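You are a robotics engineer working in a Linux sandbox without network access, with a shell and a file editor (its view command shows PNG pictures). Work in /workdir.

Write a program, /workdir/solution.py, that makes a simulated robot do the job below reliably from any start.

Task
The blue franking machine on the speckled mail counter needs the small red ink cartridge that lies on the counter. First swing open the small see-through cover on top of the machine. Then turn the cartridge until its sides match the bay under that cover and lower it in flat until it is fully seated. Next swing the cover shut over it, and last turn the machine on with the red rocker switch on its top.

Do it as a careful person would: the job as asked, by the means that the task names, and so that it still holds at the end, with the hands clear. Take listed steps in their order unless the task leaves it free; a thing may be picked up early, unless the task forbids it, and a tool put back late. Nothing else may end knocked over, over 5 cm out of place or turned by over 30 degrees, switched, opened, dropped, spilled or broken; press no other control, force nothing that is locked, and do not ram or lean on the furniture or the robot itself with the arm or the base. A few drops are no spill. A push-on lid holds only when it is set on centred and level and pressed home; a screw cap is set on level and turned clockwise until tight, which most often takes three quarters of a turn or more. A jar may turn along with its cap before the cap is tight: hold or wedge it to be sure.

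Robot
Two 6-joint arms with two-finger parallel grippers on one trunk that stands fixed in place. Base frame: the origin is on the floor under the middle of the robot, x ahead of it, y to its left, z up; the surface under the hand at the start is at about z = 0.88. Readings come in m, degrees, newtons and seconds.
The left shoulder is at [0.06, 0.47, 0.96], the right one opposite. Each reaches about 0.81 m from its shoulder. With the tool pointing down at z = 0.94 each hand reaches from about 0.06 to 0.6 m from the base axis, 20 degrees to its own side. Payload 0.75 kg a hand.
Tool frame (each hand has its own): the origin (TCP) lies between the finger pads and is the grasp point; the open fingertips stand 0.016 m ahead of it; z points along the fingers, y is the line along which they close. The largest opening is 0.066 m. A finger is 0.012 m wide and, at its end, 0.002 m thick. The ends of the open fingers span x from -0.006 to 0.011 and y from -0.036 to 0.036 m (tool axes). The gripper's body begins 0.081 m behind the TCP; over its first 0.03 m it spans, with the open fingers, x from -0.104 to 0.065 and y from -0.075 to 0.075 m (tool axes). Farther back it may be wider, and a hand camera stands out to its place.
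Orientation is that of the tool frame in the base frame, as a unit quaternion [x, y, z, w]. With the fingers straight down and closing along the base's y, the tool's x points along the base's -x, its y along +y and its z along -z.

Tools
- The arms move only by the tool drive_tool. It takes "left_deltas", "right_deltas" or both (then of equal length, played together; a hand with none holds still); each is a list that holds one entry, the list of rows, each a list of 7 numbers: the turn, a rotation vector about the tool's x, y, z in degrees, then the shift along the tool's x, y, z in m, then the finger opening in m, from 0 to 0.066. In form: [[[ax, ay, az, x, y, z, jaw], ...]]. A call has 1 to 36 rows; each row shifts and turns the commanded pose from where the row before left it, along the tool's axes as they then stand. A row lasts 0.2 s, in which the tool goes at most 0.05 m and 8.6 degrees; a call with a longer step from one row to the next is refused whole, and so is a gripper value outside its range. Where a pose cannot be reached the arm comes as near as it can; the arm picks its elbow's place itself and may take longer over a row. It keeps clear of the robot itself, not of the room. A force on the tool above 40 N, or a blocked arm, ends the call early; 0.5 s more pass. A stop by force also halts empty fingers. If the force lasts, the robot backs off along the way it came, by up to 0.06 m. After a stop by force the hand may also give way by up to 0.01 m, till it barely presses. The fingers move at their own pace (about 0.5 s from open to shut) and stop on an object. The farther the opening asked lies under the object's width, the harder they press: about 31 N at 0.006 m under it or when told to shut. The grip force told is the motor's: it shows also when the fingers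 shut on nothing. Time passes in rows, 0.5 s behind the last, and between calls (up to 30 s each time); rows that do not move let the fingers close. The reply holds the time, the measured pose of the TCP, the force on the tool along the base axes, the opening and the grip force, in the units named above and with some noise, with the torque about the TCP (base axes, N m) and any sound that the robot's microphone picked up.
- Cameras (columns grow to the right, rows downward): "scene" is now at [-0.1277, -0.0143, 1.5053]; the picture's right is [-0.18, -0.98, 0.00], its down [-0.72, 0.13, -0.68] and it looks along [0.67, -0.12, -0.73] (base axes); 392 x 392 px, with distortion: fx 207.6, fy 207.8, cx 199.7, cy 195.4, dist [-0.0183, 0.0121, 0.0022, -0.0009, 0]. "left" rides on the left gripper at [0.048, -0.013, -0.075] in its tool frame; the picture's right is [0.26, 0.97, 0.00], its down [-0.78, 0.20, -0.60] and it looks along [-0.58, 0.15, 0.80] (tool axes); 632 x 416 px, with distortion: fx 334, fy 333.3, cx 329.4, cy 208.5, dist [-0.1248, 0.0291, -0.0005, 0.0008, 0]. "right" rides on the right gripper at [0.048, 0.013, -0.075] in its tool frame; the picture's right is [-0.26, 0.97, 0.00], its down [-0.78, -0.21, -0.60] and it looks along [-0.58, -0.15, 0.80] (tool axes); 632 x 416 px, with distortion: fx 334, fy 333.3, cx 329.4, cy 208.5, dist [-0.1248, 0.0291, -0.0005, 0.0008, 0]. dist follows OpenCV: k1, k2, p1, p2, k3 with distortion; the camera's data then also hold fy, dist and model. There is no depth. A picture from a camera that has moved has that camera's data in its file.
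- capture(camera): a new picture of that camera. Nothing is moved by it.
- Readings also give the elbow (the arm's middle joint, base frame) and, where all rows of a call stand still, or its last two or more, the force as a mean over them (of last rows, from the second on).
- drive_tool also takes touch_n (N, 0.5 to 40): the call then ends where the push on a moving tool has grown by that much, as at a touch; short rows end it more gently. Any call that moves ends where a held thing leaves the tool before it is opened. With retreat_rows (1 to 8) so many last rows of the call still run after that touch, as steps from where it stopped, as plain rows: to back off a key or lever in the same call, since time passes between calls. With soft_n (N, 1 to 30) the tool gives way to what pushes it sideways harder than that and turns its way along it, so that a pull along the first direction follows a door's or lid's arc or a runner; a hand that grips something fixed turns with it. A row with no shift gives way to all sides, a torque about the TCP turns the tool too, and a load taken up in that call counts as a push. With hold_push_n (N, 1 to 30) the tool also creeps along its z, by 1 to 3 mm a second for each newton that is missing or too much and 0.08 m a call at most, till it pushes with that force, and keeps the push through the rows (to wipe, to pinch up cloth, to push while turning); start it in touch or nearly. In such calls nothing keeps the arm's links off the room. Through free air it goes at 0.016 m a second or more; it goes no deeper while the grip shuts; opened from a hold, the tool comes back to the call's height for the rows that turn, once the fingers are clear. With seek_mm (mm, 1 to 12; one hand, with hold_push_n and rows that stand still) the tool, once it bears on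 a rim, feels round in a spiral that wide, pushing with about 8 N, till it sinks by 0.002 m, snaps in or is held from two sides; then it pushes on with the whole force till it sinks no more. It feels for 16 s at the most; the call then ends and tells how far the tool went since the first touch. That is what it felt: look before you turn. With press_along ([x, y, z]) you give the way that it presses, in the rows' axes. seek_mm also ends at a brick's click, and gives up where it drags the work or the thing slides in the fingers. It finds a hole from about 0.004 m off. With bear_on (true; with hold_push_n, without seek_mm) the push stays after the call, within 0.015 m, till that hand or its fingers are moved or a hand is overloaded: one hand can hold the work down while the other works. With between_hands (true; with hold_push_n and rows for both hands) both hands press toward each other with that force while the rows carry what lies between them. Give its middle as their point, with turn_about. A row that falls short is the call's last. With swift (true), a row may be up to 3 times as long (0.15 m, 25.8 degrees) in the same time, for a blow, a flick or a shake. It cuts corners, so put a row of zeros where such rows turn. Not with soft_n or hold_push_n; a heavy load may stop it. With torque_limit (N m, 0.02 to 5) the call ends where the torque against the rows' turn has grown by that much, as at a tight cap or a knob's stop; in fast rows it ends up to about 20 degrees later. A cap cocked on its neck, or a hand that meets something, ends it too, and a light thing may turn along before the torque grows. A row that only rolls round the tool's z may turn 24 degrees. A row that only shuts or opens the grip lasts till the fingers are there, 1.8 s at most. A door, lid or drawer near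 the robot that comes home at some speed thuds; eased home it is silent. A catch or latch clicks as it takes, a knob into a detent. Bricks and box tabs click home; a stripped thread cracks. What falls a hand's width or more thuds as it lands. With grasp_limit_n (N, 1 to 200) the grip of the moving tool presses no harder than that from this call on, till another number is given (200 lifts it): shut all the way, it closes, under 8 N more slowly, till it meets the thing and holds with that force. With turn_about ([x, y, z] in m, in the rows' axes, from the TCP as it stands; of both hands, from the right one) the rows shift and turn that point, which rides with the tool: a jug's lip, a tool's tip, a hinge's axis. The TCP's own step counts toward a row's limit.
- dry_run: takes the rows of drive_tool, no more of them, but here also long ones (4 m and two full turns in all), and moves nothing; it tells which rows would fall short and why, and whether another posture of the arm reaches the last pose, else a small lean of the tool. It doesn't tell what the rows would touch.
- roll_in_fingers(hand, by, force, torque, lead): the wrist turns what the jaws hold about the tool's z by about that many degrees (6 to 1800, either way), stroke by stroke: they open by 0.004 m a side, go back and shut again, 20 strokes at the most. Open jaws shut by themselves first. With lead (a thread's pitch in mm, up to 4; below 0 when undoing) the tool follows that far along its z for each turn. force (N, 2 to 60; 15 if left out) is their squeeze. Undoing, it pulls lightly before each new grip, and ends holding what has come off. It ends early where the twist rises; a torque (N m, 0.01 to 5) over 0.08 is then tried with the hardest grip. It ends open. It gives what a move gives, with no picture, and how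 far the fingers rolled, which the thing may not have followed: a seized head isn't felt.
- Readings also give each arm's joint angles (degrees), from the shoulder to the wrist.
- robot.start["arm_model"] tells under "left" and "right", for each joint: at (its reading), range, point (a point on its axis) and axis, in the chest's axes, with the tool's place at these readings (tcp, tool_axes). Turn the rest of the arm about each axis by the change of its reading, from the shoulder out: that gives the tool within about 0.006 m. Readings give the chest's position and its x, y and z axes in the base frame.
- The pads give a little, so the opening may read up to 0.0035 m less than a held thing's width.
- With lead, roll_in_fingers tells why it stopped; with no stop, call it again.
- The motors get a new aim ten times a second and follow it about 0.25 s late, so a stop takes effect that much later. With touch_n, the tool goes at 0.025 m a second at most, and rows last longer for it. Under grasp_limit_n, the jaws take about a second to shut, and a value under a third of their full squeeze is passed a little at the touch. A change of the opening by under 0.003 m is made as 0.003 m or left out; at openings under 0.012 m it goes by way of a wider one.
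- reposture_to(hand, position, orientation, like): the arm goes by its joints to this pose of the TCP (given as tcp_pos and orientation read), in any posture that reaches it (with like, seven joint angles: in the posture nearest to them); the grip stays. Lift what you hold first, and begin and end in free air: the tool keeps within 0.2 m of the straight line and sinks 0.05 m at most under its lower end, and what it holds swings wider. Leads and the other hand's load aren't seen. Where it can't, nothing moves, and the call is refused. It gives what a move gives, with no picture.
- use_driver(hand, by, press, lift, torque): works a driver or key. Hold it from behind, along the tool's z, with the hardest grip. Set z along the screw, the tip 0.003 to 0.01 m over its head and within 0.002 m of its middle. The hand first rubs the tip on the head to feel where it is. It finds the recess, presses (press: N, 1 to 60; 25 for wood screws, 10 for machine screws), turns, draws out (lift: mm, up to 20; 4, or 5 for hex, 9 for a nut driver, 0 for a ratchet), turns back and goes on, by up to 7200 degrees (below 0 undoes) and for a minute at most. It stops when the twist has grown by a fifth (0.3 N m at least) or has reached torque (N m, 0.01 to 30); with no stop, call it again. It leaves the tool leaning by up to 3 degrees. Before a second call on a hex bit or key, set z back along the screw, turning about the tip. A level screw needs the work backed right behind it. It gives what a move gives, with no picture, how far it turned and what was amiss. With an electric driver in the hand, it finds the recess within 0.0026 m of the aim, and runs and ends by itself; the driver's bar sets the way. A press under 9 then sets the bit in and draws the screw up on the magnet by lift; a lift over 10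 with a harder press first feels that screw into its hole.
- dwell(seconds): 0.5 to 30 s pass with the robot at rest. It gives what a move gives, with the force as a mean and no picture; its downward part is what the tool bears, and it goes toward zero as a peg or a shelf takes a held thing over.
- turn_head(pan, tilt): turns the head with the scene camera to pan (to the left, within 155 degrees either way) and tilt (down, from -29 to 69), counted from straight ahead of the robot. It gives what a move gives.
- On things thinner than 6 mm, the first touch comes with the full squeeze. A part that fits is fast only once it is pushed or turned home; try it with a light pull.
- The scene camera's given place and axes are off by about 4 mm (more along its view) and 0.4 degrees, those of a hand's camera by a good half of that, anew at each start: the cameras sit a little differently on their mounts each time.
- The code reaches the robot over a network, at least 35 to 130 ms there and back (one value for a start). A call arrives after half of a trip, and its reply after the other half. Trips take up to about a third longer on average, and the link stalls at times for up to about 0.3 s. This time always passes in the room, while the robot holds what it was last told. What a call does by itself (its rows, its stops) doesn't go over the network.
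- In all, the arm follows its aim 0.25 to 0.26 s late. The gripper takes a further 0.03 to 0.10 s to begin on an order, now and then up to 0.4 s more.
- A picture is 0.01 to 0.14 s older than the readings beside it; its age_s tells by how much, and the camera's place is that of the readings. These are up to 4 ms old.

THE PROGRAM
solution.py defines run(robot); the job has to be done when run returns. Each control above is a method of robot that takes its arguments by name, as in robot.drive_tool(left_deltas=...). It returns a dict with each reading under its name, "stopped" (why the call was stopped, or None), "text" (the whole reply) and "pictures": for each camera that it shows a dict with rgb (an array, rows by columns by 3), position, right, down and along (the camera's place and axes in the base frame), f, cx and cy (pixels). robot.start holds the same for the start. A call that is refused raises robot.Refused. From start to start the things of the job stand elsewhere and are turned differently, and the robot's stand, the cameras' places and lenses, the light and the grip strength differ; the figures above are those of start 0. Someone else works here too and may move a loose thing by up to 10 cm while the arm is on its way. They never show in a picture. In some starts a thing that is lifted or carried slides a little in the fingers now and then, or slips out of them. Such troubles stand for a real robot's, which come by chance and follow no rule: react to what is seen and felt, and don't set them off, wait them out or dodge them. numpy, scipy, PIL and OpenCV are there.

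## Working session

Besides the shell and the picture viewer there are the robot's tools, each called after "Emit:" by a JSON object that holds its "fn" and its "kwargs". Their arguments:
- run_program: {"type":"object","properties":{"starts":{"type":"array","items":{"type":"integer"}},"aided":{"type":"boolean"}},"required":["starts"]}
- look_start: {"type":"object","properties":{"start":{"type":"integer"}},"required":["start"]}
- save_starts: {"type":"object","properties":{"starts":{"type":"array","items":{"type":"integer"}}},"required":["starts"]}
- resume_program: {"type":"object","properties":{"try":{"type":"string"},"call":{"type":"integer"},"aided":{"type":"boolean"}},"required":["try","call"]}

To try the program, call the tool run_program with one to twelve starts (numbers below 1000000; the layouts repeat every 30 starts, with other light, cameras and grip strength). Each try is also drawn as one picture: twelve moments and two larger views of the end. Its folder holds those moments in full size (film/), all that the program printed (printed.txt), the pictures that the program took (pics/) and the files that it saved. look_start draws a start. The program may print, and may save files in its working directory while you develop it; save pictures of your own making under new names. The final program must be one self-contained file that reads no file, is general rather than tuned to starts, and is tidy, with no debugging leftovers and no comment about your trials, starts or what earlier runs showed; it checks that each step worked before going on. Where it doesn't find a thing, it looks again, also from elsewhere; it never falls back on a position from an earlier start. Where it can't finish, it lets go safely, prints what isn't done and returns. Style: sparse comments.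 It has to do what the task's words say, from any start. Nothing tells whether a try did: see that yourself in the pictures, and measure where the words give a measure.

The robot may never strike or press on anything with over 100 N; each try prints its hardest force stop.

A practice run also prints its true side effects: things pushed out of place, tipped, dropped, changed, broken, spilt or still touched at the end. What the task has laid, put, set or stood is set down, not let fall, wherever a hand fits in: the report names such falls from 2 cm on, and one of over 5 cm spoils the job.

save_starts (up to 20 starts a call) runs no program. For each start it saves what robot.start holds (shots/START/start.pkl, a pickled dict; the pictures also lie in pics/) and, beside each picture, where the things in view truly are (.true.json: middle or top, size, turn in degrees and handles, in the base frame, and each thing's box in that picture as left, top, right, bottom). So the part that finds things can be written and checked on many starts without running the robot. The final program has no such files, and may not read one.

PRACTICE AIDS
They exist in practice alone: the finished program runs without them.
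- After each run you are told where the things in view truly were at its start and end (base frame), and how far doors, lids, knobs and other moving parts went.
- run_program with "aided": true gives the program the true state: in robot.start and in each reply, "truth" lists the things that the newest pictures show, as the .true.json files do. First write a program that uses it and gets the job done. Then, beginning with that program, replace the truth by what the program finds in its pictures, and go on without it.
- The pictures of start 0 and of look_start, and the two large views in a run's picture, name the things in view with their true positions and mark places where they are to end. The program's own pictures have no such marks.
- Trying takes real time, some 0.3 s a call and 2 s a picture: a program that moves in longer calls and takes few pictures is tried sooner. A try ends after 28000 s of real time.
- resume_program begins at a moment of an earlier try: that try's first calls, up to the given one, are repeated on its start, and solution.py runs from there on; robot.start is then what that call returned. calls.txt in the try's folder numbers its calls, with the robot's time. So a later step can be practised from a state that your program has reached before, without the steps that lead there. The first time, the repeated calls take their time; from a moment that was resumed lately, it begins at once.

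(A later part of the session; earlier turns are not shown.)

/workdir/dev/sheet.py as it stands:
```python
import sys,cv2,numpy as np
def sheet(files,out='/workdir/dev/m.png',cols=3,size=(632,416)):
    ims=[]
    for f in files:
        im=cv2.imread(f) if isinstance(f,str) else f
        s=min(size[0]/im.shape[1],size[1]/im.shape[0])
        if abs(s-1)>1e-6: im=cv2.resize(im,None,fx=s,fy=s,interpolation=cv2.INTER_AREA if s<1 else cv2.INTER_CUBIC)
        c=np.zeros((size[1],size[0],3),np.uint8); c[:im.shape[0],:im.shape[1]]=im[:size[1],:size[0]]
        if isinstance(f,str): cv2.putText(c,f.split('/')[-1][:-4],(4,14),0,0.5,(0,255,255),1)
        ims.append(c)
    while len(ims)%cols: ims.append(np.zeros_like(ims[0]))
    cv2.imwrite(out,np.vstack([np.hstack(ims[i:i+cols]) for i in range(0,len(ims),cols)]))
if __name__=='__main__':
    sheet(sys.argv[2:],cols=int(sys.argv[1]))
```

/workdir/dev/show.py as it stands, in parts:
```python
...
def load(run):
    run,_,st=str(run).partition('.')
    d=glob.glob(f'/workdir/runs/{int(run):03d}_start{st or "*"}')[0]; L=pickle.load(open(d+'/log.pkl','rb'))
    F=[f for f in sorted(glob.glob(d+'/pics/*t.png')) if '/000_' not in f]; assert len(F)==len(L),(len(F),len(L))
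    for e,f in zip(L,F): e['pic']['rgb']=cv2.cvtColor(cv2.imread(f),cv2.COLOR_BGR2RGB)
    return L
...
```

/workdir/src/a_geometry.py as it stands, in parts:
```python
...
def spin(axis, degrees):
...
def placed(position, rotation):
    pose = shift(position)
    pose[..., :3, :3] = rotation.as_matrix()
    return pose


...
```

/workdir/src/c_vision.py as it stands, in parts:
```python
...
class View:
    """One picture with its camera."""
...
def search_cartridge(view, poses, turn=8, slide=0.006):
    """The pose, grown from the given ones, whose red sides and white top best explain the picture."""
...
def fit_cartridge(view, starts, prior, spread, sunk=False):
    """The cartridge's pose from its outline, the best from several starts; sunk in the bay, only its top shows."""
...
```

```bash
cd /workdir; cat dev/log.py dev/show.py dev/build.sh dev/ed.py; ls; ls runs 2>/dev/null | tail; ls dev; cat dev/t15.py dev/t16.py
```

```text
import pickle, time, sys, traceback, zlib
np.set_printoptions(precision=1, suppress=True, linewidth=200)
LOG = []
class Spy:
    def __init__(self, robot):
        self.r = robot; self.start = robot.start; self.Refused = robot.Refused; self.n = 0; self.t = 0; self.truth = {}
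    def __getattr__(self, name):
        def call(**kw):
            try: out = getattr(self.r, name)(**kw)
            except self.Refused as e:
                P('!! refused', name, str(e)[:200]); raise
            self.n += 1; self.t = out.get('time', self.t)
            if out.get('stopped'): P('!! stopped', name, out['stopped'])
            for line in out['text'].split('\n'):
                if name != 'capture' and not any(line.startswith(k) for k in ('time', 'left', 'right', 'chest', 'head', 'stop')): P('..', line[:200])
            for t in out.get('truth') or []: self.truth[t['name']] = t
            self.out = out
            return out
        return call
SPY = None
def P(*a):
    line = ' '.join(map(str, (f'{SPY.n:3d} {SPY.t:4.0f}',) + a)); open('trace.txt', 'a').write(line + '\n')
    if '##' in line or '!!' in line: print(line[:110])
def tr(key, field='now'): return next((t.get(field) for t in SPY.out.get('truth') or [] if key in t['name']), None)
def where(): return '<'.join([f.name for f in traceback.extract_stack()[::-1] if f.name not in ('where', 'wrapped', '<genexpr>', '<lambda>', 'sight_machine', 'see_cartridge') and not f.name.startswith('log_')][:2]).split('<run')[0]
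def six(m): return f'{m[:3]} {m[3:] * 1e3}'
def wrap(owner, name):
    def deco(f):
        orig = getattr(owner, name) if owner else globals()[name]
        def wrapped(*a, **k): return f(orig, *a, **k)
        if owner: setattr(owner, name, wrapped)
        else: globals()[name] = wrapped
    return deco
@wrap(Trouble, '__init__')
def log_(orig, self, *a): P('## TROUBLE', *a, '@', where())
@wrap(Arm, 'capture')
def log_(orig, self):
    v = orig(self); pic = dict(SPY.out['pictures'][self.name]); 
    LOG.append(dict(n=SPY.n, tag=where(), pic=pic, truth=SPY.out.get('truth'), mount=self.mount, arm=self.name, camera=self.camera(), fits=[], q=self.q, error=self.error, doubt=self.doubt, width=self.width)); return v
@wrap(None, 'fit_machine')
def log_(orig, view, prior, spread, search):
    f = orig(view, prior, spread, search); LOG[-1]['fits'].append(('machine', prior, spread, f.pose, f.matches))
    P(f'M[{len(LOG) - 1}]', f.matches, 'sur %.1f' % f.surprise, six(between(prior, f.pose)), 'cov', tr('cover'), 'sw', tr('switch'), where()); return f
@wrap(None, 'fit_cartridge')
def log_(orig, view, starts, prior, spread, **k):
    f = orig(view, starts, prior, spread, **k); LOG[-1]['fits'].append(('cart', prior, spread, f.pose, f.share, starts[-1], starts, k))
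    P(f'C[{len(LOG) - 1}]', '%.2f' % f.share, 'sur %.1f' % f.surprise, six(between(prior, f.pose)), where()); return f
@wrap(Job, 'see_cartridge')
def log_(orig, self, arm, view, starts):
    LOG[-1].update(machine=self.room.machine, before=self.cartridge, starts=starts if len(starts) < 20 else None)
    ok = orig(self, arm, view, starts)
    if ok: c = self.cartridge; P('   cart', arm.name, c[:3, 3] * 1e3, 'yaw %.1f up %.2f' % (np.degrees(np.arctan2(c[1, 1], c[0, 1])), c[2, 2]), 'true', tr('cartridge', 'centre'), tr('cartridge', 'yaw'))
    return ok
def pitch_head(T): return 'pitch %.0f head %.0f cam %s' % (np.degrees(np.arccos(np.clip(-T[2, 2], -1, 1))), np.degrees(np.arctan2(T[1, 2], T[0, 2])), 'top' if T[2, 0] > 0 else 'low')
@wrap(Job, 'pick')
def log_(orig, self, arm, grip):
    P('PICK', arm.name, pitch_head(self.cartridge @ grip), 'span %.3f' % span(grip), arm.joints_for(self.cartridge @ grip)); orig(self, arm, grip); P('   width', arm.width)
@wrap(Job, 'set_down')
def log_(orig, self, arm, place):
    P('SET', place[:3, 3] * 1e3, 'up %.1f' % place[2, 2], pitch_head(place @ inv(self.held)), arm.joints_for(place @ inv(self.held))); orig(self, arm, place); P('   set off', (self.cartridge - place)[:3, 3] * 1e3)
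@wrap(Job, 'stance')
def log_(orig, self, *a):
    arm, run = orig(self, *a); P('STANCE', a[-1], arm.name, pitch_head(run[0]), 'roll %.0f' % np.degrees(np.arcsin(run[0][2, 1] / np.hypot(*run[0][2, :2]))), 'bend %.0f' % (arm.joints_for(self.room.machine @ run)[:, 2].min() - 11.3)); return arm, run
@wrap(Job, 'check_hold')
def log_(orig, self, arm, view):
    ok = orig(self, arm, view); g = inv(self.held); P('   hold', ok, 'tip', apply(g, [LOWER_TIP])[0] * 1e3, pitch_head(g), 'w', arm.width); return ok
@wrap(Arm, 'push')
def log_(orig, self, rest, point, force):
    orig(self, rest, point, force); r = self.reply
    P('push', force, 'moved', (apply(self.pose(), [point]) - apply(self.pose(rest), [point]))[0] * 1e3, 'lag', np.round(self.q - self.command, 2).tolist(), 'F', r[self.name + '_wrist_force'])
PUSH = []
@wrap(Arm, 'send')
def log_(orig, self, commands, *a):
    try: orig(self, commands, *a)
    finally:
        r = self.reply
        PUSH.append((SPY.n, self.side, self.q, commands[-1], r[self.name + '_wrist_force'], r[self.name + '_torque'], bool(r['stopped']), where(), self.error.copy()))
        if r['stopped']: P('   F', r[self.name + '_wrist_force'], r[self.name + '_torque'], 'q', self.q)
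@wrap(None, 'fit_bay')
def log_(orig, view, prior, spread):
    f = orig(view, prior, spread); LOG[-1]['fits'].append(('machine', prior, spread, f.pose, f.matches))
    P(f'B[{len(LOG) - 1}]', f.matches, 'sur %.1f' % f.surprise, six(between(prior, f.pose))); return f
@wrap(Arm, 'trace')
def log_(orig, self, poses, step=0.008, free=True):
    orig(self, poses, step, free)
    T = np.reshape(poses, (-1, 4, 4))[-1]
    if not free or 'insert' in where() or 'hover' in where(): P('   trace miss', (self.pose() - T)[:3, 3] * 1e3, between(T, self.pose())[:3], 'F', self.reply[self.name + '_wrist_force'], self.reply[self.name + '_torque'], 'bend %.0f' % (self.q[2] - 11.3), where().split('<')[0])
for _n in ('cover_angle', 'bay_is_bare', 'display_is_on'):
    @wrap(None, _n)
    def log_(orig, *a):
        r = orig(*a); P('  ', orig.__name__, r); return r
@wrap(None, 'run')
def log_(orig, robot):
    global SPY
    SPY = Spy(robot)
    try: orig(SPY)
    finally:
        for e in LOG: e['pic'].pop('rgb')
        pickle.dump(LOG, open('log.pkl', 'wb')); pickle.dump(PUSH, open('push.pkl', 'wb'))
import pickle,sys,cv2,numpy as np,glob,os
sys.path.insert(0,'/workdir/dev')
from sheet import sheet
exec('\n'.join(open(f).read() for f in sorted(glob.glob('/workdir/src/*.py'))))
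def load(run):
    run,_,st=str(run).partition('.')
    d=glob.glob(f'/workdir/runs/{int(run):03d}_start{st or "*"}')[0]; L=pickle.load(open(d+'/log.pkl','rb'))
    F=[f for f in sorted(glob.glob(d+'/pics/*t.png')) if '/000_' not in f]; assert len(F)==len(L),(len(F),len(L))
    for e,f in zip(L,F): e['pic']['rgb']=cv2.cvtColor(cv2.imread(f),cv2.COLOR_BGR2RGB)
    return L
def box(im,v,pose,col):
    c=grid(*[[-.5,.5]]*3)*CARTRIDGE; u=v.pixels(apply(pose,c))
    for a,b in itertools.combinations(range(8),2):
        if (c[a]!=c[b]).sum()==1: cv2.line(im,tuple((u[a]*16).astype(int).tolist()),tuple((u[b]*16).astype(int).tolist()),col,1,cv2.LINE_AA,4)
def draw(e,i,over=True):
    im=cv2.cvtColor(e['pic']['rgb'],cv2.COLOR_RGB2BGR); v=View(e['pic'])
    for f in e['fits'][-1:] if over else []:
        if f[0]=='cart': box(im,v,f[5],(255,128,0)); box(im,v,f[3],(0,255,0))
        else:
            for u in v.pixels(apply(f[3],np.vstack([KEY_EDGES,DISPLAY_EDGES])[:,0])): cv2.circle(im,tuple(np.round(u).astype(int).tolist()),1,(0,255,0),-1)
    cv2.putText(im,f"{i} {e['tag'][:40]}",(4,16),0,0.55,(0,255,255),2); return im
if __name__=='__main__':
    c=int(sys.argv[1]); ims=[]
    for a in sys.argv[2:]:
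        if ':' in a: r,a=a.split(':'); L=load(r)
        ims.append(draw(L[int(a)],a))
    sheet(ims,cols=c,size=(632,416) if c<=3 else (474,312))
cd /workdir
python3 - "$@" <<'P'
import glob,sys
parts=[open(f).read().strip('\n') for f in sorted(glob.glob('src/*.py'))]
s='\n\n\n'.join(parts)+'\n'
for f in sys.argv[1:]: s+=open(f).read()
open('solution.py','w').write(s)
compile(s,'solution.py','exec')
P
def sub(f,a,b):
    f={'a':'a_geometry','b':'b_things','c':'c_vision','d':'d_arm','e':'e_room','f':'f_job'}.get(f,f)
    f=f if '/' in f else f'/workdir/src/{f}.py'
    s=open(f).read(); assert s.count(a)==1,(f,a[:60],s.count(a)); open(f,'w').write(s.replace(a,b))
dev
pics
runs
shots
solution.py
src
start0
008_start1
008_start5
009_start13
009_start2
009_start21
009_start25
009_start6
009_start7
010_start13
010_start25
arm0.py
base0.py
build.sh
ed.py
exp1.py
exp2.py
exp3.py
fake.py
list.py
log.py
m.png
plan.py
sheet.py
show.py
t1.py
t10.py
t11.py
t12.py
t13.py
t14.py
t15.py
t16.py
t2.py
t3.py
t4.py
t5.py
t6.py
t7.py
t8.py
t9.py
vis0.py
vis1.py
from show import *
import time
class A(Arm):
    def __init__(s,name): s.name=name; s.side=SIDE[name]; s.error=np.zeros(9)
J=Job.__new__(Job); J.arms=[A(n) for n in SIDE]; J.busy=None; J.setbacks=0; J.luck=np.random.default_rng(0); J.visit_machine=lambda arm:None
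class Stop(Exception): pass
def stance(*a):
    arm,run=Job.stance(J,*a); T=run[0]; W=J.room.machine@run
    print('  %-10s %-5s p%.0f h%.0f r%.0f bend %.0f gap %.0f'%(a[-1],arm.name,np.degrees(np.arccos(-T[2,2])),np.degrees(np.arctan2(T[1,2],T[0,2])),np.degrees(np.arcsin(T[2,1]/np.hypot(*T[2,:2]))),arm.joints_for(W)[:,2].min()-11.3,J.room.distance(apply(W,BODY)).min()*1e3),end='|'); raise Stop
J.stance=stance
for x,y in [(.606,-.23),(.556,-.18),(.556,-.08),(.556,.02),(.556,-.28),(.606,-.03),(.606,-.28),(.556,-.23),(.656,-.28),(.656,-.23)]:
    J.room=Room(shift(x,y,BAY_FLOOR_Z)); print(x,y,end=' ')
    J.room.cover_open=True; a=J.loader; c=J.bay_costs(a); k=np.argmin(c); print(a.name,'bay p',BAY_PITCHES[k],'bend',np.round(a.joints_for(J.room.machine@np.array([OVER_BAY,IN_BAY])@BAY_GRIPS[k])[:,2]-11.3),'gap %.0f'%(J.room.distance(apply(J.room.machine@IN_BAY@BAY_GRIPS[k],BODY)).min()*1e3))
    for f,o in ((J.open_cover,0),(J.look_into_bay,1),(J.shut_cover,1),(J.switch_on,0)):
        J.room.cover_open=o
        try: f()
        except Stop: pass
        except Trouble as t: print(t,end='|')
    print()
from show import *
np.set_printoptions(precision=1,suppress=True,linewidth=200)
class A(Arm):
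    def __init__(s,name): s.name=name; s.side=SIDE[name]; s.error=np.zeros(9)
for x,y in [(.656,-.23)]:
    room=Room(shift(x,y,BAY_FLOOR_Z)); arm=A('right'); print(x,y)
    for roll in range(-60,61,10):
        o=grid(np.arange(40,71,1),np.arange(0,45,2),[roll])
        places=shift(ROCKER+[[0.008,0,0.024],[0.008,0,0.005]])
        runs=room.machine@places@leaning(o[:,:1],o[:,1:2])@spin(Z,o[:,2:])@shift(-LOWER_TIP)
        q=arm.joints_for(runs); ok=np.isfinite(strain(q)); d=room.distance(apply(runs,BODY)).min(1); gap=d.min(1)
        for g in (0.008,0.012):
            b=np.where(ok&(gap>g),q[...,2].min(1)-11.3,0); k=np.argmax(b)
            if b[k]>0: print('  ',o[k],'bend %.0f gap %.0f'%(b[k],gap[k]*1e3),np.round(q[k,1,3:]),[(BODY[i]*1e3,round(d[k,i]*1e3)) for i in np.argsort(d[k])[:3]])
```

```bash
cd /workdir; cat runs/010_start25/trace.txt | cut -c1-200 | head -60; python3 - <<'P'
import pickle
L=pickle.load(open('/workdir/runs/010_start25/log.pkl','rb'))
print(L[4].keys()); print(L[4]['truth'])
P
```

```text
  4    8 M[0] 252 sur 2.3 [-1.  -2.2 -0.7] [-10.9   8.6   6.2] cov -0.0 sw -12.0 visit_machine<stance
  4    8 STANCE the cover right pitch 70 head 8 cam top
  6   11 M[1] 201 sur 4.5 [ 1.  -1.7  0.6] [3.6 3.3 7.8] cov -0.0 sw -12.0 align<open_cover
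  8   12 M[2] 213 sur 0.3 [-0.1 -0.1  0.1] [-0.5  0.2  0.5] cov -0.0 sw -12.0 align<open_cover
 10   16    trace miss [-0.2 -0.3 -0.8] [-0.   0.1  0.2] F [-14.8, -8.3, -0.8] [-0.17, -0.18, -0.33] bend 85 open_cover
 11   18    trace miss [-0.3 -0.9 -1.8] [-0.1 -0.  -0.2] F [-3.0, 0.7, -8.2] [-0.15, -0.19, -0.33] bend 84 open_cover
 12   19 push 10 moved [ 1.2 -0.  15. ] lag [0.11, 2.4, 0.89, -0.12, -0.24, 0.05] F [-0.4, -0.8, -8.1]
 13   23    trace miss [-2.1  2.   2.1] [ 0.3  0.  -0.1] F [-22.9, -10.5, -2.7] [-0.01, -0.12, 0.18] bend 62 open_cover
 17   29 M[3] 264 sur 0.3 [-0.1  0.3 -0. ] [-0.6 -0.  -2.4] cov 100.0 sw -12.0 visit_machine<open_cover
 17   29    bay_is_bare True
 20   35 C[4] 0.69 sur 0.5 [-3.   1.  -0.4] [ 1.  -3.8 -1.9] survey<locate_cartridge
 20   35 C[4] 0.70 sur 12.8 [ 3.7  2.2 -0.2] [ -1.    1.4 -22.6] survey<locate_cartridge
 20   35    cart right [411.3  87.1 896.9] yaw -125.6 up 1.00 true [0.406, 0.042, 0.896] -39.0
 20   35 PICK right pitch 30 head 54 cam low span 0.040 [59.9 45.8 54.9 -9.5 52.3 10.2]
 22   40 C[5] 0.70 sur 2.0 [ 0.8 -5.4  6.2] [ 5.3 -4.1 -3.5] pick<restage
 22   40 C[5] 0.70 sur 12.2 [-0.2 -1.3 -0.6] [-0.2 -0.3  5.6] pick<restage
 22   40    cart right [410.3  75.9 897. ] yaw -125.7 up 1.00 true [0.406, 0.042, 0.896] -39.0
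 24   41 C[6] 0.73 sur 2.5 [ 0.8 -3.3  8.1] [ 6.1 -5.  -4.6] pick<restage
 24   41 C[6] 0.73 sur 2.0 [ 0.1 -0.4 -0.2] [-0.1 -0.2  1.2] pick<restage
 24   41    cart right [409.7  76.6 896.8] yaw -124.7 up 1.00 true [0.406, 0.042, 0.896] -39.0
 26   42 C[7] 0.64 sur 3.1 [ 2.  -2.3  5. ] [1.9 9.  8.9] pick<restage
 26   42    cart right [399.6  58.  917.9] yaw -124.7 up 1.00 true [0.406, 0.042, 0.896] -39.0
 28   45 C[8] 0.56 sur 4.1 [ 2.2 -0.9  4.9] [ 1.5 11.7  9.5] pick<restage
 28   45    cart right [396.8  55.  919.7] yaw -124.0 up 1.00 true [0.406, 0.042, 0.896] -39.0
 30   49    trace miss [ 0.3 -0.  -1.3] [ 0.  -0.  -0.1] F [-13.1, -20.8, -2.8] [-0.35, 0.17, -0.04] bend 53 pick
 31   50    trace miss [0.1 0.  0.8] [ 0.   0.1 -0.1] F [-10.6, -18.3, -4.3] [0.24, -0.2, 0.07] bend 53 settle
 32   51 ## TROUBLE the fingers did not close on the cartridge as planned @ pick<restage
 34   55    trace miss [ 0.2  0.4 -1. ] [-0.1  0.2 -0.3] F [-1.3, -1.5, -8.8] [0.22, -0.26, -0.01] bend 51 recover
 36   57 C[9] 1.00 sur 1.2 [-0.6 -0.8 -0.8] [-3.9  1.4  7.8] survey<locate_cartridge
 36   57 C[9] 1.00 sur 8.5 [ 1.3 -2.1 -0.3] [-0.1 -0.   2.8] survey<locate_cartridge
 36   57    cart right [397.9  62.5 896.7] yaw 146.5 up 1.00 true [0.404, 0.046, 0.896] -38.0
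 36   57 PICK right pitch 20 head 57 cam low span 0.048 [59.2 46.7 49.4 -6.8 64.3  9.8]
 38   62 C[10] 0.99 sur 0.3 [-1.2 -1.6 -0.2] [-1.9  0.7  3.6] pick<restage
 38   62 C[10] 0.99 sur 3.9 [-0.1 -1.  -0. ] [ 0.1 -0.   3.6] pick<restage
 38   62    cart right [400.4  56.2 896.8] yaw 145.6 up 1.00 true [0.404, 0.046, 0.896] -38.0
 40   63 C[11] 0.99 sur 0.7 [ 2.2 -0.   0.3] [-3.   0.2  5.3] pick<restage
 40   63 C[11] 0.99 sur 0.1 [-0.1 -0.   0.1] [-0.   0.   0.3] pick<restage
 40   63    cart right [400.   55.8 896.6] yaw 145.5 up 1.00 true [0.404, 0.046, 0.896] -38.0
 41   66    trace miss [ 0.3 -1.4 -1.7] [-0.   0.1  0.1] F [-14.7, -23.0, -0.7] [-0.29, 0.22, -0.03] bend 41 pick
 42   66    trace miss [ 0.8 -1.  -1.9] [ 0.1 -0.   0.3] F [-10.7, -17.4, -1.6] [0.13, 0.04, 0.01] bend 41 settle
 43   67    trace miss [-0.3  0.  -1.3] [-0.1  0.   0. ] F [-15.6, -25.8, -3.0] [0.27, -0.25, -0.01] bend 41 settle
 44   68    trace miss [-0.4  0.6 -0.8] [-0.3 -0.  -0.1] F [-13.0, -22.4, -3.4] [0.24, -0.14, 0.01] bend 40 settle
 46   71    width 0.0469
 46   71 SET [ 432.6 -150.   896.5] up 1.0 pitch 20 head 0 cam low [ 47.9  21.4  93.1 -24.2  52.1  63.1]
 48   75 C[12] 0.71 sur 0.8 [ 0.1 -0.9 -0.1] [ 0.6 -0.6  4.2] check_hold<set_down
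 48   75    hold True tip [ 5.3  0.6 -3.2] pitch 19 head -0 cam low w 0.0469
 52   80    trace miss [2.3 1.9 6.2] [-0.5 -0.8  0.1] F [5.1, 6.8, 12.3] [-0.46, 0.53, -0.2] bend 81 set_down
 53   81    trace miss [0.2 0.1 0. ] [-0.1 -0.  -0.2] F [-1.7, -0.9, 7.2] [-0.51, 0.0, -0.15] bend 81 set_down
 55   85    set off [2.7 2.1 2.2]
 58   88 C[13] 1.00 sur 4.4 [-4.  -2.2 -2. ] [-9.1  1.1 13.1] survey<locate_cartridge
 58   88 C[13] 1.00 sur 0.6 [-0.6  0.3  0.3] [-0.2  0.1 -2.2] survey<locate_cartridge
 58   88    cart right [ 433.4 -142.   896.5] yaw 90.8 up 1.00 true [0.437, -0.154, 0.896] -92.0
 58   88 PICK right pitch 50 head 1 cam top span 0.048 [ 58.9  18.  111.5 -76.   41.8 -65.4]
 60   95 C[14] 0.86 sur 0.9 [ 0.2 -0.8 -1.5] [-2.1 -0.2  7.1] pick<load_cartridge
 60   95 C[14] 0.89 sur 0.9 [-1.5 -0.   0.3] [-0.   0.1 -0.5] pick<load_cartridge
 60   95    cart right [ 439.2 -150.1  896.5] yaw 86.9 up 1.00 true [0.437, -0.154, 0.896] -92.0
 62   97 C[15] 0.87 sur 1.3 [-1.9 -1.5 -1.7] [-2.7 -0.4  8.1] pick<load_cartridge
 62   97 C[15] 0.96 sur 0.2 [-0.2  0.1  0.2] [-0.1  0.1 -0.4] pick<load_cartridge
 62   97    cart right [ 438.7 -149.8  896.4] yaw 86.7 up 1.00 true [0.437, -0.154, 0.896] -92.0
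 63  100    trace miss [0.8 0.3 1.1] [0.1 0.  0.3] F [-6.8, -6.5, 2.8] [-0.18, -0.05, -0.34] bend 99 pick
dict_keys(['n', 'tag', 'pic', 'truth', 'mount', 'arm', 'camera', 'fits'])
[{'name': 'franker ink cartridge', 'centre': [0.406, 0.042, 0.896], 'size': [0.048, 0.04, 0.033], 'yaw': -39.0, 'tilt': 0, 'foot_top_z': [0.88, 0.913]}, {'name': 'franking machine letter key', 'centre': [0.544, -0.13, 0.991], 'handles': [[0.543, -0.13, 0.995]], 'moves': 'slides', 'axis': [0.38, 0.0, -0.92], 'now': -0.0, 'shut_open': [0.0, 0.002]}, {'name': 'franking machine large key', 'centre': [0.544, -0.175, 0.991], 'handles': [[0.543, -0.175, 0.995]], 'moves': 'slides', 'axis': [0.38, 0.0, -0.92], 'now': -0.0, 'shut_open': [0.0, 0.002]}, {'name': 'franking machine priority key', 'centre': [0.544, -0.22, 0.991], 'handles': [[0.543, -0.22, 0.995]], 'moves': 'slides', 'axis': [0.38, 0.0, -0.92], 'now': -0.0, 'shut_open': [0.0, 0.002]}, {'name': 'franking machine', 'centre': [0.608, -0.14, 0.968], 'size': [0.68, 0.245, 0.175], 'yaw': -90.0, 'tilt': 0, 'foot_top_z': [0.88, 1.055]}, {'name': 'first mail drawer', 'centre': [0.552, 0.175, 0.737], 'handles': [[0.329, 0.175, 0.795]], 'moves': 'slides', 'axis': [-1.0, 0.0, 0.0], 'now': 0.0, 'shut_open': [0.0, 0.39]}, {'name': 'second mail drawer', 'centre': [0.552, -0.375, 0.737], 'handles': [[0.329, -0.375, 0.795]], 'moves': 'slides', 'axis': [-1.0, 0.0, 0.0], 'now': 0.0, 'shut_open': [0.0, 0.39]}]
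```

```bash
cd /workdir; rm -f dev/m.png; python3 dev/show.py 3 10.25:3 4 5 6 7 8; cat dev/t14.py | head -50
```

```text
from show import *
np.set_printoptions(precision=2,suppress=True,linewidth=200)
def torques(side,q,F,T):
    pose=forward(side,q); J=slopes(lambda q: forward(side,q),q,[0.01]*6)
    R=pose[:3,:3]
    return (R@J[:3]).T@T+(R@J[3:]).T@F*np.degrees(1)
def data(f):
    P=pickle.load(open(f,'rb')); out=[]; prev={}
    for n,side,q,c,F,T,st,w,err in P:
        if side in prev and not st:
            el,wr,to=links(side,q); s=shoulder(side); u=unit((wr[:3,3]-s)*[1,1,0])
            out.append(dict(n=n,side=side,q=q,lag=q-c,dq=q-prev[side],tau=torques(side,q,F,T),w=w,r=[(x[:3,3]-s)@u for x in (el,wr,to)],F=F))
        prev[side]=q
    return out
if __name__=='__main__':
  for f in sys.argv[1:]:
    D=[d for d in data(f) if d['side']==1]
    lag,tau,dq,q,r=[np.array([d[k] for d in D]) for k in ('lag','tau','dq','q','r')]
    ok=q[:,2]>60
    for j in range(6):
        A=np.c_[tau[:,j],np.ones(len(D)),r]
        s=np.linalg.lstsq(A[ok],lag[ok,j],rcond=None)[0]; res=lag[:,j]-A@s
        fw,bw=dq[:,j]>0.5,dq[:,j]<-0.5
        print(j,'K %.0f'%(57.3/s[0]),s[1:],'res %.3f near %.3f'%(res[ok].std(),res[~ok].std()),'tau fwd',np.percentile(tau[fw,j],[10,50,90]),'back',np.percentile(tau[bw,j],[10,50,90]))
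```

View /workdir/dev/m.png

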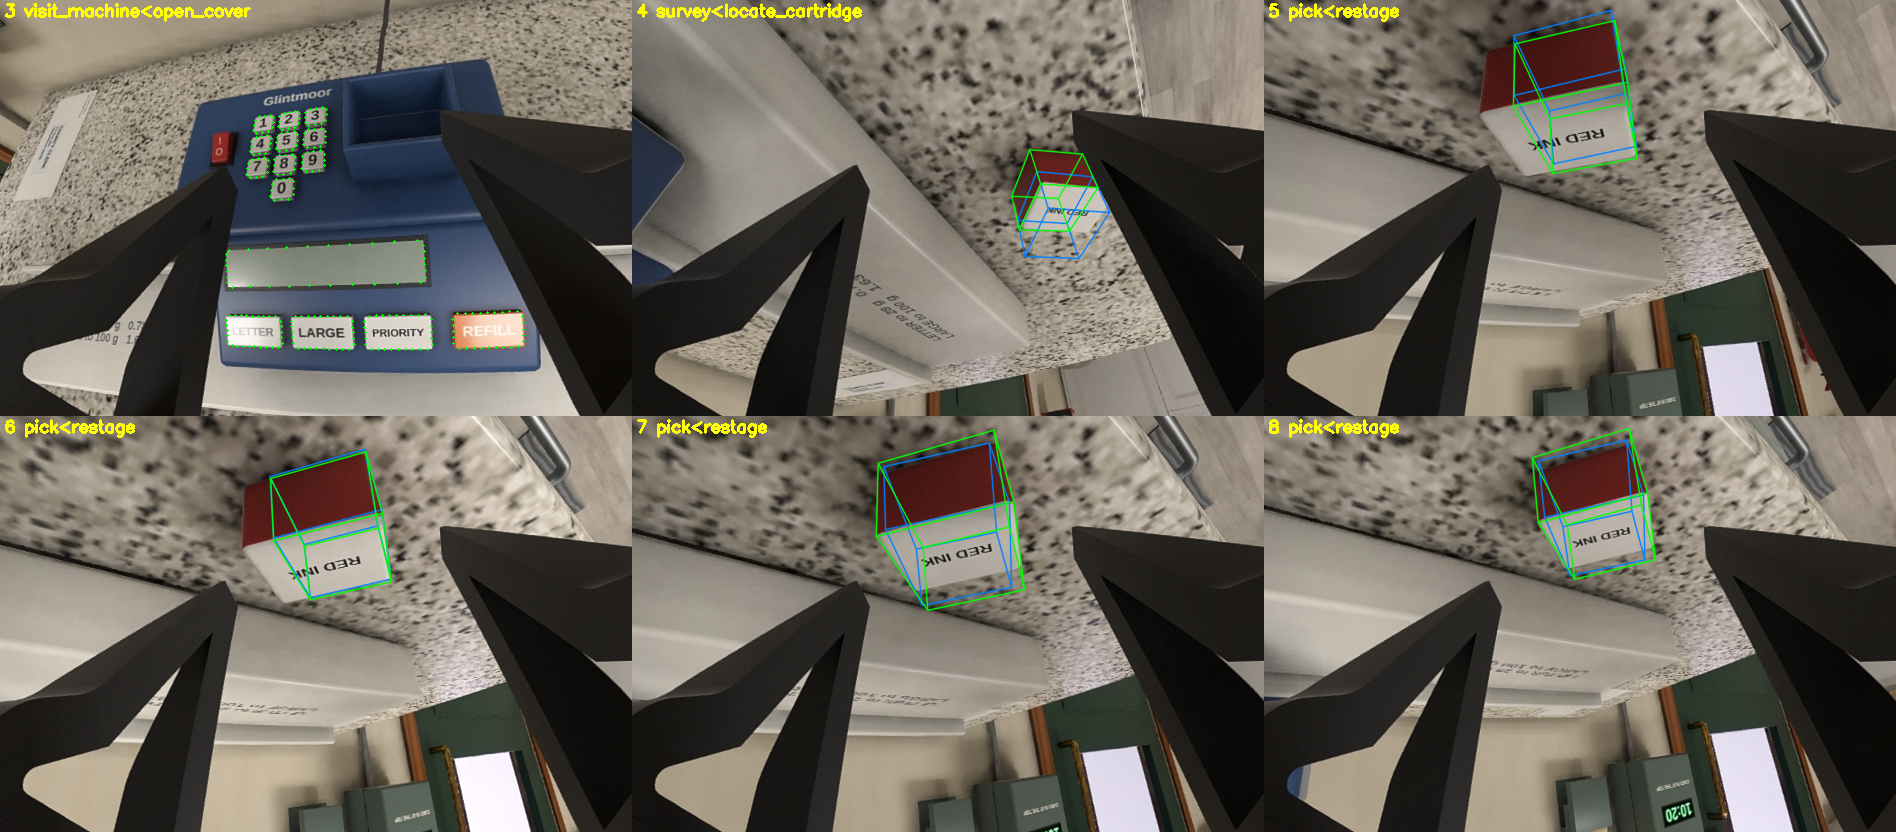

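```bash
cd /workdir/dev; cat > t17.py <<'P'
from show import *
import time
np.set_printoptions(precision=1,suppress=True,linewidth=200)
S=np.diag([8]*3+[0.008]*3)**2
def yaw(c): return np.degrees(np.arctan2(c[1,1],c[0,1]))
for d in sorted(glob.glob('/workdir/runs/*')):
    name=os.path.basename(d).replace('_start','.'); L=load(name)
    for i,e in enumerate(L):
        if not e['tag'].startswith(('survey','pick')): continue
        t=[t for t in e['truth'] or [] if 'cartridge' in t['name']]
        v=View(e['pic']); cam=e['camera']
        if not e['fits']: print(name,i,e['tag'][:10],'nofit',t and (t[0]['centre'])); continue
        f=e['fits'][0]; rough=f[1]
        t0=time.time()
        out=[]
        for k in (0,90):
            st=rough@spin(Z,k); st=np.array([placed(st[:3,3]*s,Rotation.from_matrix(st[:3,:3])) for s in (0.85,1,1.15)])
            r=search_cartridge(v,st); g=fit_cartridge(v,[r],r,S); w=cam@g.pose
            out.append('%.2f m%3d dz %4.0f tilt %3.0f dy %4.0f'%(g.share,g.matches,(w[2,3]-0.8965)*1e3,np.degrees(np.arccos(w[2,2])),((yaw(w)-t[0]['yaw']+90)%180-90) if t else 999))
        print(name,i,e['tag'][:6],'%.2f'%f[4],'|',' | '.join(out),'tilt',t and t[0]['tilt'],'%.1fs'%(time.time()-t0))
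P
python3 t17.py
```

```text
Traceback (most recent call last):
  File "/workdir/dev/t17.py", line 7, in <module>
    name=os.path.basename(d).replace('_start','.'); L=load(name)
                                                      ~~~~^^^^^^
  File "/workdir/dev/show.py", line 7, in load
    d=glob.glob(f'/workdir/runs/{int(run):03d}_start{st or "*"}')[0]; L=pickle.load(open(d+'/log.pkl','rb'))
                                                                                    ~~~~^^^^^^^^^^^^^^^^^^^
FileNotFoundError: [Errno 2] No such file or directory: '/workdir/runs/002_start1/log.pkl'
```

```bash
cd /workdir/dev; sed -i "s#for d in sorted(glob.glob('/workdir/runs/\*')):#for d in sorted(os.path.dirname(f) for f in glob.glob('/workdir/runs/*/log.pkl') if int(f.split('/')[3][:3])>=8):#" t17.py; python3 t17.py
```

```text
008.1 6 survey 0.96 | 0.96 m 77 dz   -2 tilt   2 dy   -0 | 0.68 m 54 dz  -25 tilt   3 dy  -90 tilt 0 0.4s
008.1 7 pick<l 0.93 | 0.93 m 65 dz    4 tilt   2 dy    0 | 0.76 m 53 dz  -18 tilt   1 dy  -90 tilt 0 0.3s
008.5 3 survey 0.91 | 0.91 m 64 dz   -5 tilt   2 dy   -4 | 0.69 m 48 dz  -20 tilt   4 dy   88 tilt 0 0.4s
008.5 4 pick<r 0.59 | 0.59 m 41 dz    4 tilt   3 dy   -3 | 0.57 m 40 dz  -22 tilt   4 dy   87 tilt 0 0.4s
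008.5 6 survey 0.73 | 0.70 m 49 dz   -3 tilt   2 dy    1 | 0.74 m 52 dz  -33 tilt   6 dy   90 tilt 0 0.4s
008.5 7 pick<l 0.80 | 0.80 m 56 dz    9 tilt   2 dy   -1 | 0.44 m 35 dz    2 tilt   4 dy   89 tilt 0 0.4s
008.5 8 pick<l 0.77 | 0.77 m 54 dz    1 tilt   0 dy   -1 | 0.42 m 34 dz  -19 tilt   6 dy   87 tilt 0 0.4s
009.13 4 survey 0.97 | 0.97 m 68 dz  -10 tilt   3 dy   -6 | 0.71 m 50 dz  -29 tilt   6 dy   84 tilt 0 0.4s
009.13 5 pick<r 0.86 | 0.86 m 60 dz    0 tilt   2 dy   -5 | 0.76 m 53 dz  -25 tilt   2 dy   86 tilt 0 0.4s
009.13 7 survey 0.97 | 0.97 m 68 dz   -3 tilt   2 dy   -1 | 0.70 m 49 dz  -34 tilt   6 dy   90 tilt 0 0.4s
009.13 8 pick<l 0.96 | 0.97 m 68 dz   12 tilt   4 dy   -1 | 0.60 m 42 dz   -1 tilt   2 dy  -88 tilt 0 0.4s
009.13 9 pick<l 0.93 | 0.93 m 65 dz   -0 tilt   1 dy   -1 | 0.60 m 42 dz  -15 tilt   3 dy  -89 tilt 0 0.4s
009.13 15 survey 0.96 | 0.96 m 67 dz   -1 tilt   1 dy   -3 | 0.65 m 52 dz  -34 tilt   6 dy   88 tilt 0 0.4s
009.13 16 pick<l 0.87 | 0.87 m 61 dz    8 tilt   3 dy   -0 | 0.60 m 42 dz    5 tilt   2 dy   90 tilt 0 0.4s
009.13 17 pick<l 0.89 | 0.89 m 62 dz   -1 tilt   1 dy   -2 | 0.63 m 44 dz   -2 tilt   1 dy   88 tilt 0 0.4s
009.13 22 survey 0.91 | 0.91 m 73 dz   -1 tilt   2 dy   -2 | 0.75 m 60 dz  -19 tilt   2 dy   88 tilt 0 0.4s
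009.13 23 pick<l 0.99 | 0.99 m 69 dz    0 tilt   1 dy   -2 | 0.69 m 48 dz  -15 tilt   3 dy   87 tilt 0 0.4s
009.13 30 survey 0.08 | 0.07 m  3 dz   82 tilt  24 dy  -54 | 0.02 m  1 dz   87 tilt  13 dy   49 tilt 0 0.1s
009.13 31 pick<l 0.14 | 0.25 m 10 dz   53 tilt  60 dy   14 | 0.25 m 10 dz   54 tilt  62 dy   84 tilt 0 0.3s
009.13 32 survey 0.05 | 0.07 m  3 dz   95 tilt 122 dy   12 | 0.05 m  3 dz  100 tilt 117 dy  -52 tilt 0 0.1s
009.13 33 survey 0.80 | 0.79 m 63 dz   -0 tilt   1 dy   -3 | 0.61 m 49 dz  -16 tilt   5 dy   86 tilt 0 0.4s
009.13 34 pick<l 0.97 | 0.97 m 68 dz    7 tilt   1 dy    2 | 0.71 m 50 dz   -7 tilt   2 dy  -89 tilt 0 0.4s
009.13 35 pick<l 0.94 | 0.94 m 66 dz   -0 tilt   0 dy    0 | 0.54 m 38 dz  -14 tilt   3 dy  -89 tilt 0 0.4s
009.13 42 survey 1.00 | 1.00 m 70 dz   -3 tilt   1 dy   -4 | 0.47 m 38 dz  -35 tilt   7 dy   85 tilt 0 0.4s
009.13 43 pick<l 0.91 | 0.94 m 66 dz    6 tilt   3 dy   -1 | 0.69 m 48 dz  -11 tilt   1 dy   88 tilt 0 0.4s
009.13 49 survey 0.96 | 0.96 m 67 dz   -1 tilt   2 dy   -3 | 0.79 m 55 dz  -31 tilt   6 dy   87 tilt 0 0.4s
009.13 50 pick<l 0.96 | 0.96 m 67 dz    6 tilt   2 dy    0 | 0.61 m 43 dz   -9 tilt   2 dy  -88 tilt 0 0.4s
009.13 51 pick<l 0.97 | 0.97 m 68 dz   -1 tilt   1 dy   -0 | 0.61 m 43 dz  -17 tilt   3 dy  -88 tilt 0 0.4s
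009.13 57 survey 0.97 | 0.97 m 78 dz   -0 tilt   2 dy   -4 | 0.62 m 50 dz  -18 tilt   3 dy   86 tilt 0 0.4s
009.13 58 pick<l 0.99 | 1.00 m 70 dz   -2 tilt   0 dy   -1 | 0.70 m 49 dz  -18 tilt   4 dy   88 tilt 0 0.4s
009.2 4 survey 0.99 | 1.00 m 70 dz    3 tilt   2 dy    1 | 0.76 m 53 dz  -28 tilt   6 dy  -88 tilt 0 0.3s
009.2 5 survey 1.00 | 1.00 m 80 dz    1 tilt   5 dy   -0 | 0.66 m 53 dz  -21 tilt   1 dy   89 tilt 0 0.3s
009.2 6 pick<r 0.96 | 0.96 m 67 dz    4 tilt   2 dy   -0 | 0.67 m 47 dz   25 tilt   5 dy   89 tilt 0 0.3s
009.2 7 pick<r 0.97 | 0.96 m 67 dz    0 tilt   1 dy   -1 | 0.69 m 48 dz  -19 tilt   4 dy   89 tilt 0 0.3s
009.2 9 survey 0.99 | 0.99 m 69 dz    1 tilt   1 dy    1 | 0.71 m 50 dz  -32 tilt   7 dy  -89 tilt 0 0.3s
009.2 10 pick<l 0.86 | 0.86 m 60 dz    5 tilt   2 dy    0 | 0.76 m 53 dz  -19 tilt   1 dy  -90 tilt 0 0.3s
009.21 3 survey 0.96 | 0.96 m 77 dz   -4 tilt   2 dy    1 | 0.68 m 54 dz  -35 tilt   6 dy  -89 tilt 0 0.4s
009.21 4 pick<r 0.86 | 0.86 m 60 dz    4 tilt   2 dy    1 | 0.71 m 50 dz  -20 tilt   4 dy  -89 tilt 0 0.4s
009.21 6 survey 0.99 | 0.99 m 79 dz   -3 tilt   1 dy   -1 | 0.66 m 53 dz  -26 tilt   4 dy   89 tilt 0 0.4s
009.21 7 pick<l 0.86 | 0.86 m 60 dz    3 tilt   2 dy   -2 | 0.76 m 53 dz  -19 tilt   2 dy   88 tilt 0 0.4s
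009.21 8 pick<l 0.86 | 0.86 m 60 dz    0 tilt   1 dy   -3 | 0.71 m 50 dz  -24 tilt   2 dy   87 tilt 0 0.3s
009.21 9 survey 1.00 | 1.00 m 80 dz    0 tilt   1 dy   -1 | 0.66 m 53 dz  -20 tilt   5 dy   89 tilt 0 0.4s
009.21 10 pick<l 0.86 | 0.86 m 60 dz    2 tilt   1 dy   -2 | 0.74 m 52 dz  -21 tilt   2 dy   88 tilt 0 0.3s
009.25 4 survey 0.71 | 0.71 m 57 dz   -4 tilt   1 dy   -0 | 0.54 m 38 dz  -21 tilt   6 dy  -86 tilt 0 0.4s
009.25 5 pick<r 1.00 | 1.00 m 70 dz    2 tilt   1 dy   -1 | 0.71 m 50 dz  -12 tilt   4 dy   89 tilt 0 0.3s
009.25 7 survey 0.96 | 0.96 m 67 dz    2 tilt   2 dy   -2 | 0.71 m 50 dz  -18 tilt   4 dy   88 tilt 0 0.3s
009.25 8 pick<l 0.86 | 0.86 m 60 dz   -0 tilt   1 dy   -2 | 0.71 m 50 dz  -25 tilt   4 dy   88 tilt 0 0.4s
009.25 13 survey 1.00 | 1.00 m 60 dz   -3 tilt 178 dy   -1 | 0.67 m 40 dz  -29 tilt 179 dy   89 tilt 180 0.4s
009.25 14 pick<r 1.00 | 1.00 m 40 dz    2 tilt 179 dy   -8 | 0.80 m 48 dz    3 tilt 176 dy  -77 tilt 180 0.3s
009.25 15 pick<r 1.00 | 1.00 m 40 dz   -0 tilt 180 dy   -9 | 0.80 m 48 dz    1 tilt 177 dy  -80 tilt 180 0.3s
009.25 17 survey 0.95 | 0.95 m 76 dz   -4 tilt  88 dy    0 | 0.68 m 54 dz    2 tilt  93 dy  -49 tilt 90 0.4s
009.25 18 survey 0.48 | 0.63 m 38 dz  -40 tilt  53 dy    2 | 0.57 m 34 dz  -40 tilt  53 dy   49 tilt 90 0.7s
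009.25 19 survey 1.00 | 1.00 m 60 dz    2 tilt  88 dy   -0 | 0.75 m 45 dz   18 tilt  64 dy  -87 tilt 90 0.6s
009.25 20 survey 1.00 | 1.00 m 80 dz   -4 tilt  90 dy    7 | 0.42 m 34 dz   -1 tilt 101 dy   63 tilt 90 0.4s
009.25 21 pick<r 1.00 | 1.00 m 40 dz    4 tilt  92 dy    5 | 0.72 m 43 dz    5 tilt  92 dy    9 tilt 90 0.4s
009.25 22 pick<r 1.00 | 1.00 m 40 dz    4 tilt  88 dy    5 | 0.75 m 45 dz    2 tilt  91 dy    1 tilt 90 0.4s
009.25 23 pick<r 1.00 | 1.00 m 40 dz    4 tilt  88 dy    4 | 0.72 m 43 dz    1 tilt 104 dy  -32 tilt 90 0.3s
009.25 25 survey 0.97 | 0.97 m 78 dz    1 tilt   1 dy   -0 | 0.64 m 51 dz  -19 tilt   4 dy   90 tilt 0 0.3s
009.25 26 pick<l 0.90 | 0.90 m 63 dz    4 tilt   1 dy   -2 | 0.73 m 51 dz  -19 tilt   4 dy   88 tilt 0 0.3s
009.6 3 survey 0.99 | 0.99 m 79 dz   -4 tilt   2 dy    1 | 0.65 m 52 dz  -25 tilt   3 dy  -88 tilt 0 0.4s
009.6 4 pick<r 0.83 | 0.84 m 59 dz    5 tilt   2 dy    0 | 0.69 m 48 dz  -18 tilt   4 dy  -89 tilt 0 0.4s
009.6 5 pick<r 0.83 | 0.83 m 58 dz    1 tilt   2 dy   -2 | 0.70 m 49 dz  -23 tilt   6 dy   89 tilt 0 0.4s
009.6 7 survey 0.99 | 0.99 m 69 dz   -1 tilt   2 dy    1 | 0.76 m 53 dz  -33 tilt   6 dy  -90 tilt 0 0.3s
009.6 8 pick<l 0.86 | 0.86 m 60 dz    4 tilt   2 dy   -0 | 0.76 m 53 dz  -20 tilt   2 dy   90 tilt 0 0.4s
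009.6 9 pick<l 0.86 | 0.86 m 60 dz   -0 tilt   0 dy   -1 | 0.51 m 41 dz  -24 tilt   6 dy   87 tilt 0 0.3s
009.7 3 survey 0.89 | 0.89 m 71 dz   -2 tilt   2 dy    0 | 0.60 m 48 dz  -24 tilt   3 dy   89 tilt 0 0.3s
009.7 4 pick<r 0.11 | 0.33 m 13 dz  -57 tilt  25 dy  -44 | 0.16 m 11 dz  -50 tilt  28 dy   46 tilt 0 0.3s
009.7 5 survey 0.97 | 0.97 m 68 dz    2 tilt   3 dy    1 | 0.57 m 40 dz   20 tilt  12 dy  -88 tilt 0 0.3s
009.7 6 pick<r 0.89 | 0.89 m 62 dz    3 tilt   2 dy    1 | 0.73 m 51 dz  -20 tilt   4 dy  -89 tilt 0 0.3s
009.7 8 survey 0.93 | 0.93 m 65 dz    2 tilt   3 dy    1 | 0.74 m 52 dz  -17 tilt   2 dy  -90 tilt 0 0.3s
009.7 9 pick<l 0.89 | 0.90 m 63 dz    0 tilt   2 dy    0 | 0.71 m 50 dz  -16 tilt   2 dy  -89 tilt 0 0.4s
010.13 4 survey 0.99 | 0.99 m 69 dz  -10 tilt   3 dy   -6 | 0.71 m 50 dz  -30 tilt   6 dy   85 tilt 0 0.3s
010.13 5 pick<r 0.84 | 0.84 m 59 dz    0 tilt   2 dy   -5 | 0.74 m 52 dz  -25 tilt   2 dy   86 tilt 0 0.2s
010.13 7 survey 0.97 | 0.97 m 68 dz   -4 tilt   2 dy   -1 | 0.73 m 51 dz  -35 tilt   6 dy  -90 tilt 0 0.4s
010.13 8 pick<l 0.97 | 0.97 m 68 dz   12 tilt   4 dy    0 | 0.60 m 42 dz   -1 tilt   2 dy  -88 tilt 0 0.3s
010.13 9 pick<l 0.93 | 0.93 m 65 dz   -1 tilt   1 dy   -1 | 0.43 m 30 dz  -15 tilt   3 dy  -90 tilt 0 0.3s
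010.13 15 survey 0.97 | 0.97 m 68 dz   -4 tilt   1 dy   -3 | 0.65 m 52 dz  -37 tilt   7 dy   88 tilt 0 0.3s
010.13 16 pick<l 0.86 | 0.84 m 59 dz    8 tilt   3 dy    1 | 0.60 m 42 dz    5 tilt   2 dy  -90 tilt 0 0.3s
010.13 17 pick<l 0.87 | 0.89 m 62 dz   -0 tilt   1 dy   -0 | 0.63 m 44 dz   -1 tilt   1 dy   90 tilt 0 0.3s
010.13 23 survey 0.90 | 0.90 m 72 dz   -1 tilt   2 dy   -2 | 0.75 m 60 dz  -20 tilt   2 dy   88 tilt 0 0.3s
010.13 24 pick<l 0.99 | 0.99 m 69 dz   -1 tilt   1 dy   -1 | 0.70 m 49 dz  -16 tilt   3 dy  -90 tilt 0 0.3s
010.25 4 survey 0.69 | 0.69 m 55 dz  -25 tilt   4 dy  -89 | 0.51 m 41 dz  -45 tilt  15 dy  -10 tilt 0 0.3s
010.25 5 pick<r 0.70 | 0.64 m 45 dz    5 tilt   0 dy   89 | 0.97 m 68 dz   14 tilt   4 dy    1 tilt 0 0.3s
010.25 6 pick<r 0.73 | 0.74 m 52 dz    1 tilt   1 dy  -86 | 1.00 m 70 dz    9 tilt   3 dy    4 tilt 0 0.2s
010.25 7 pick<r 0.64 | 0.73 m 51 dz   -0 tilt   0 dy  -85 | 1.00 m 70 dz    9 tilt   3 dy    4 tilt 0 0.3s
010.25 8 pick<r 0.56 | 0.73 m 51 dz   -2 tilt   0 dy  -85 | 1.00 m 70 dz    9 tilt   4 dy    4 tilt 0 0.3s
010.25 9 survey 1.00 | 1.00 m 80 dz    3 tilt   3 dy    6 | 0.78 m 62 dz  -18 tilt   3 dy  -85 tilt 0 0.3s
010.25 10 pick<r 0.99 | 0.99 m 69 dz    4 tilt   1 dy    4 | 0.71 m 50 dz  -10 tilt   3 dy  -86 tilt 0 0.6s
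010.25 11 pick<r 0.99 | 0.99 m 69 dz    0 tilt   0 dy    4 | 0.60 m 42 dz   16 tilt   3 dy  -86 tilt 0 0.4s
010.25 13 survey 1.00 | 1.00 m 70 dz   -3 tilt   1 dy    3 | 0.70 m 49 dz   24 tilt   6 dy  -87 tilt 0 0.3s
010.25 14 pick<l 0.86 | 0.86 m 60 dz   -1 tilt   2 dy   -0 | 0.76 m 53 dz  -24 tilt   3 dy  -90 tilt 0 0.4s
010.25 15 pick<l 0.87 | 0.86 m 60 dz   -1 tilt   1 dy   -1 | 0.76 m 53 dz  -24 tilt   3 dy   89 tilt 0 0.4s
```

```bash
cd /workdir; rm -f dev/m.png; python3 dev/show.py 3 8.5:4 6 8 9.25:18 9.13:30 31 32 9.7:3 4; grep -n "TROUBLE" -B6 runs/009_start7/trace.txt | cut -c1-170 | head -20; grep -n "not where" -B8 -A6 runs/009_start13/trace.txt | cut -c1-170 | head -40
```

```text
12- 18   33    bay_is_bare True
13- 21   37 C[3] 0.89 sur 2.6 [4.1 0.2 0.6] [ 4.3 -5.3 10.1] survey<locate_cartridge
14- 21   37 C[3] 0.94 sur 3.9 [1.1 1.5 0. ] [ 0.3 -0.7 -1.7] survey<locate_cartridge
15- 21   37    cart left [285.5 355.8 896.6] yaw 170.4 up 1.00 true [0.283, 0.352, 0.896] 170.0
16- 21   37 PICK left pitch 0 head 104 cam low span 0.048 [ 27.  -12.  134.7   1.   57.2 105.9]
17- 24   51 C[4] 0.11 sur 1.7 [-3.2  0.7 -5.3] [ 2.5 -3.5 -7.4] pick<restage
18: 24   51 ## TROUBLE the cartridge is not where it was @ pick<restage
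108-142  238    trace miss [ 0.   0.2 -0.1] [ 0.   0.1 -0.3] set_down
109-144  242    set off [ 0.8  3.3 -1.1]
110-147  248 C[30] 0.08 sur 0.1 [ 1.7 -1.  -1.4] [ 0.4 -0.1 -0.5] survey<locate_cartridge
111-147  248 C[30] 0.97 sur 1.1 [ 1.4  2.3 -0.2] [ 0.  -4.5  6.7] survey<locate_cartridge
112-147  248 C[30] 0.97 sur 2.7 [1.2 0.9 0.3] [-0.1 -0.2 -1. ] survey<locate_cartridge
113-147  248    cart right [377.4 -47.4 896.5] yaw 89.9 up 1.00 true [0.373, -0.039, 0.896] 93.0
114-147  248 PICK right pitch 68 head -0 cam top span 0.048 [ 75.5  34.8  96.2 -84.6  64.1 -54. ]
115-149  254 C[31] 0.14 sur 4.3 [-10.6  -0.1  12.3] [2.  0.8 1.7] pick<load_cartridge
116:149  254 ## TROUBLE the cartridge is not where it was @ pick<load_cartridge
117-151  258    trace miss [0.2 0.1 5.1] [0.3 0.1 0.6] recover
118-153  263 C[32] 0.05 sur 0.0 [ 0.1  0.2 -0. ] [0.  0.1 0.5] survey<locate_cartridge
119-156  267 C[33] 0.80 sur 1.1 [ 1.7  0.8 -0.8] [ 2.7 -3.3  6.8] survey<locate_cartridge
120-156  267 C[33] 0.76 sur 1.6 [-0.6  0.7  0.2] [ 0.1  0.  -0. ] survey<locate_cartridge
121-156  267    cart right [ 331.3 -136.   896.5] yaw 89.2 up 1.00 true [0.333, -0.13, 0.896] 91.0
122-156  267 PICK right pitch 68 head -1 cam top span 0.048 [ 78.7  22.8 120.2 -87.5  66.1 -39.3]
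```

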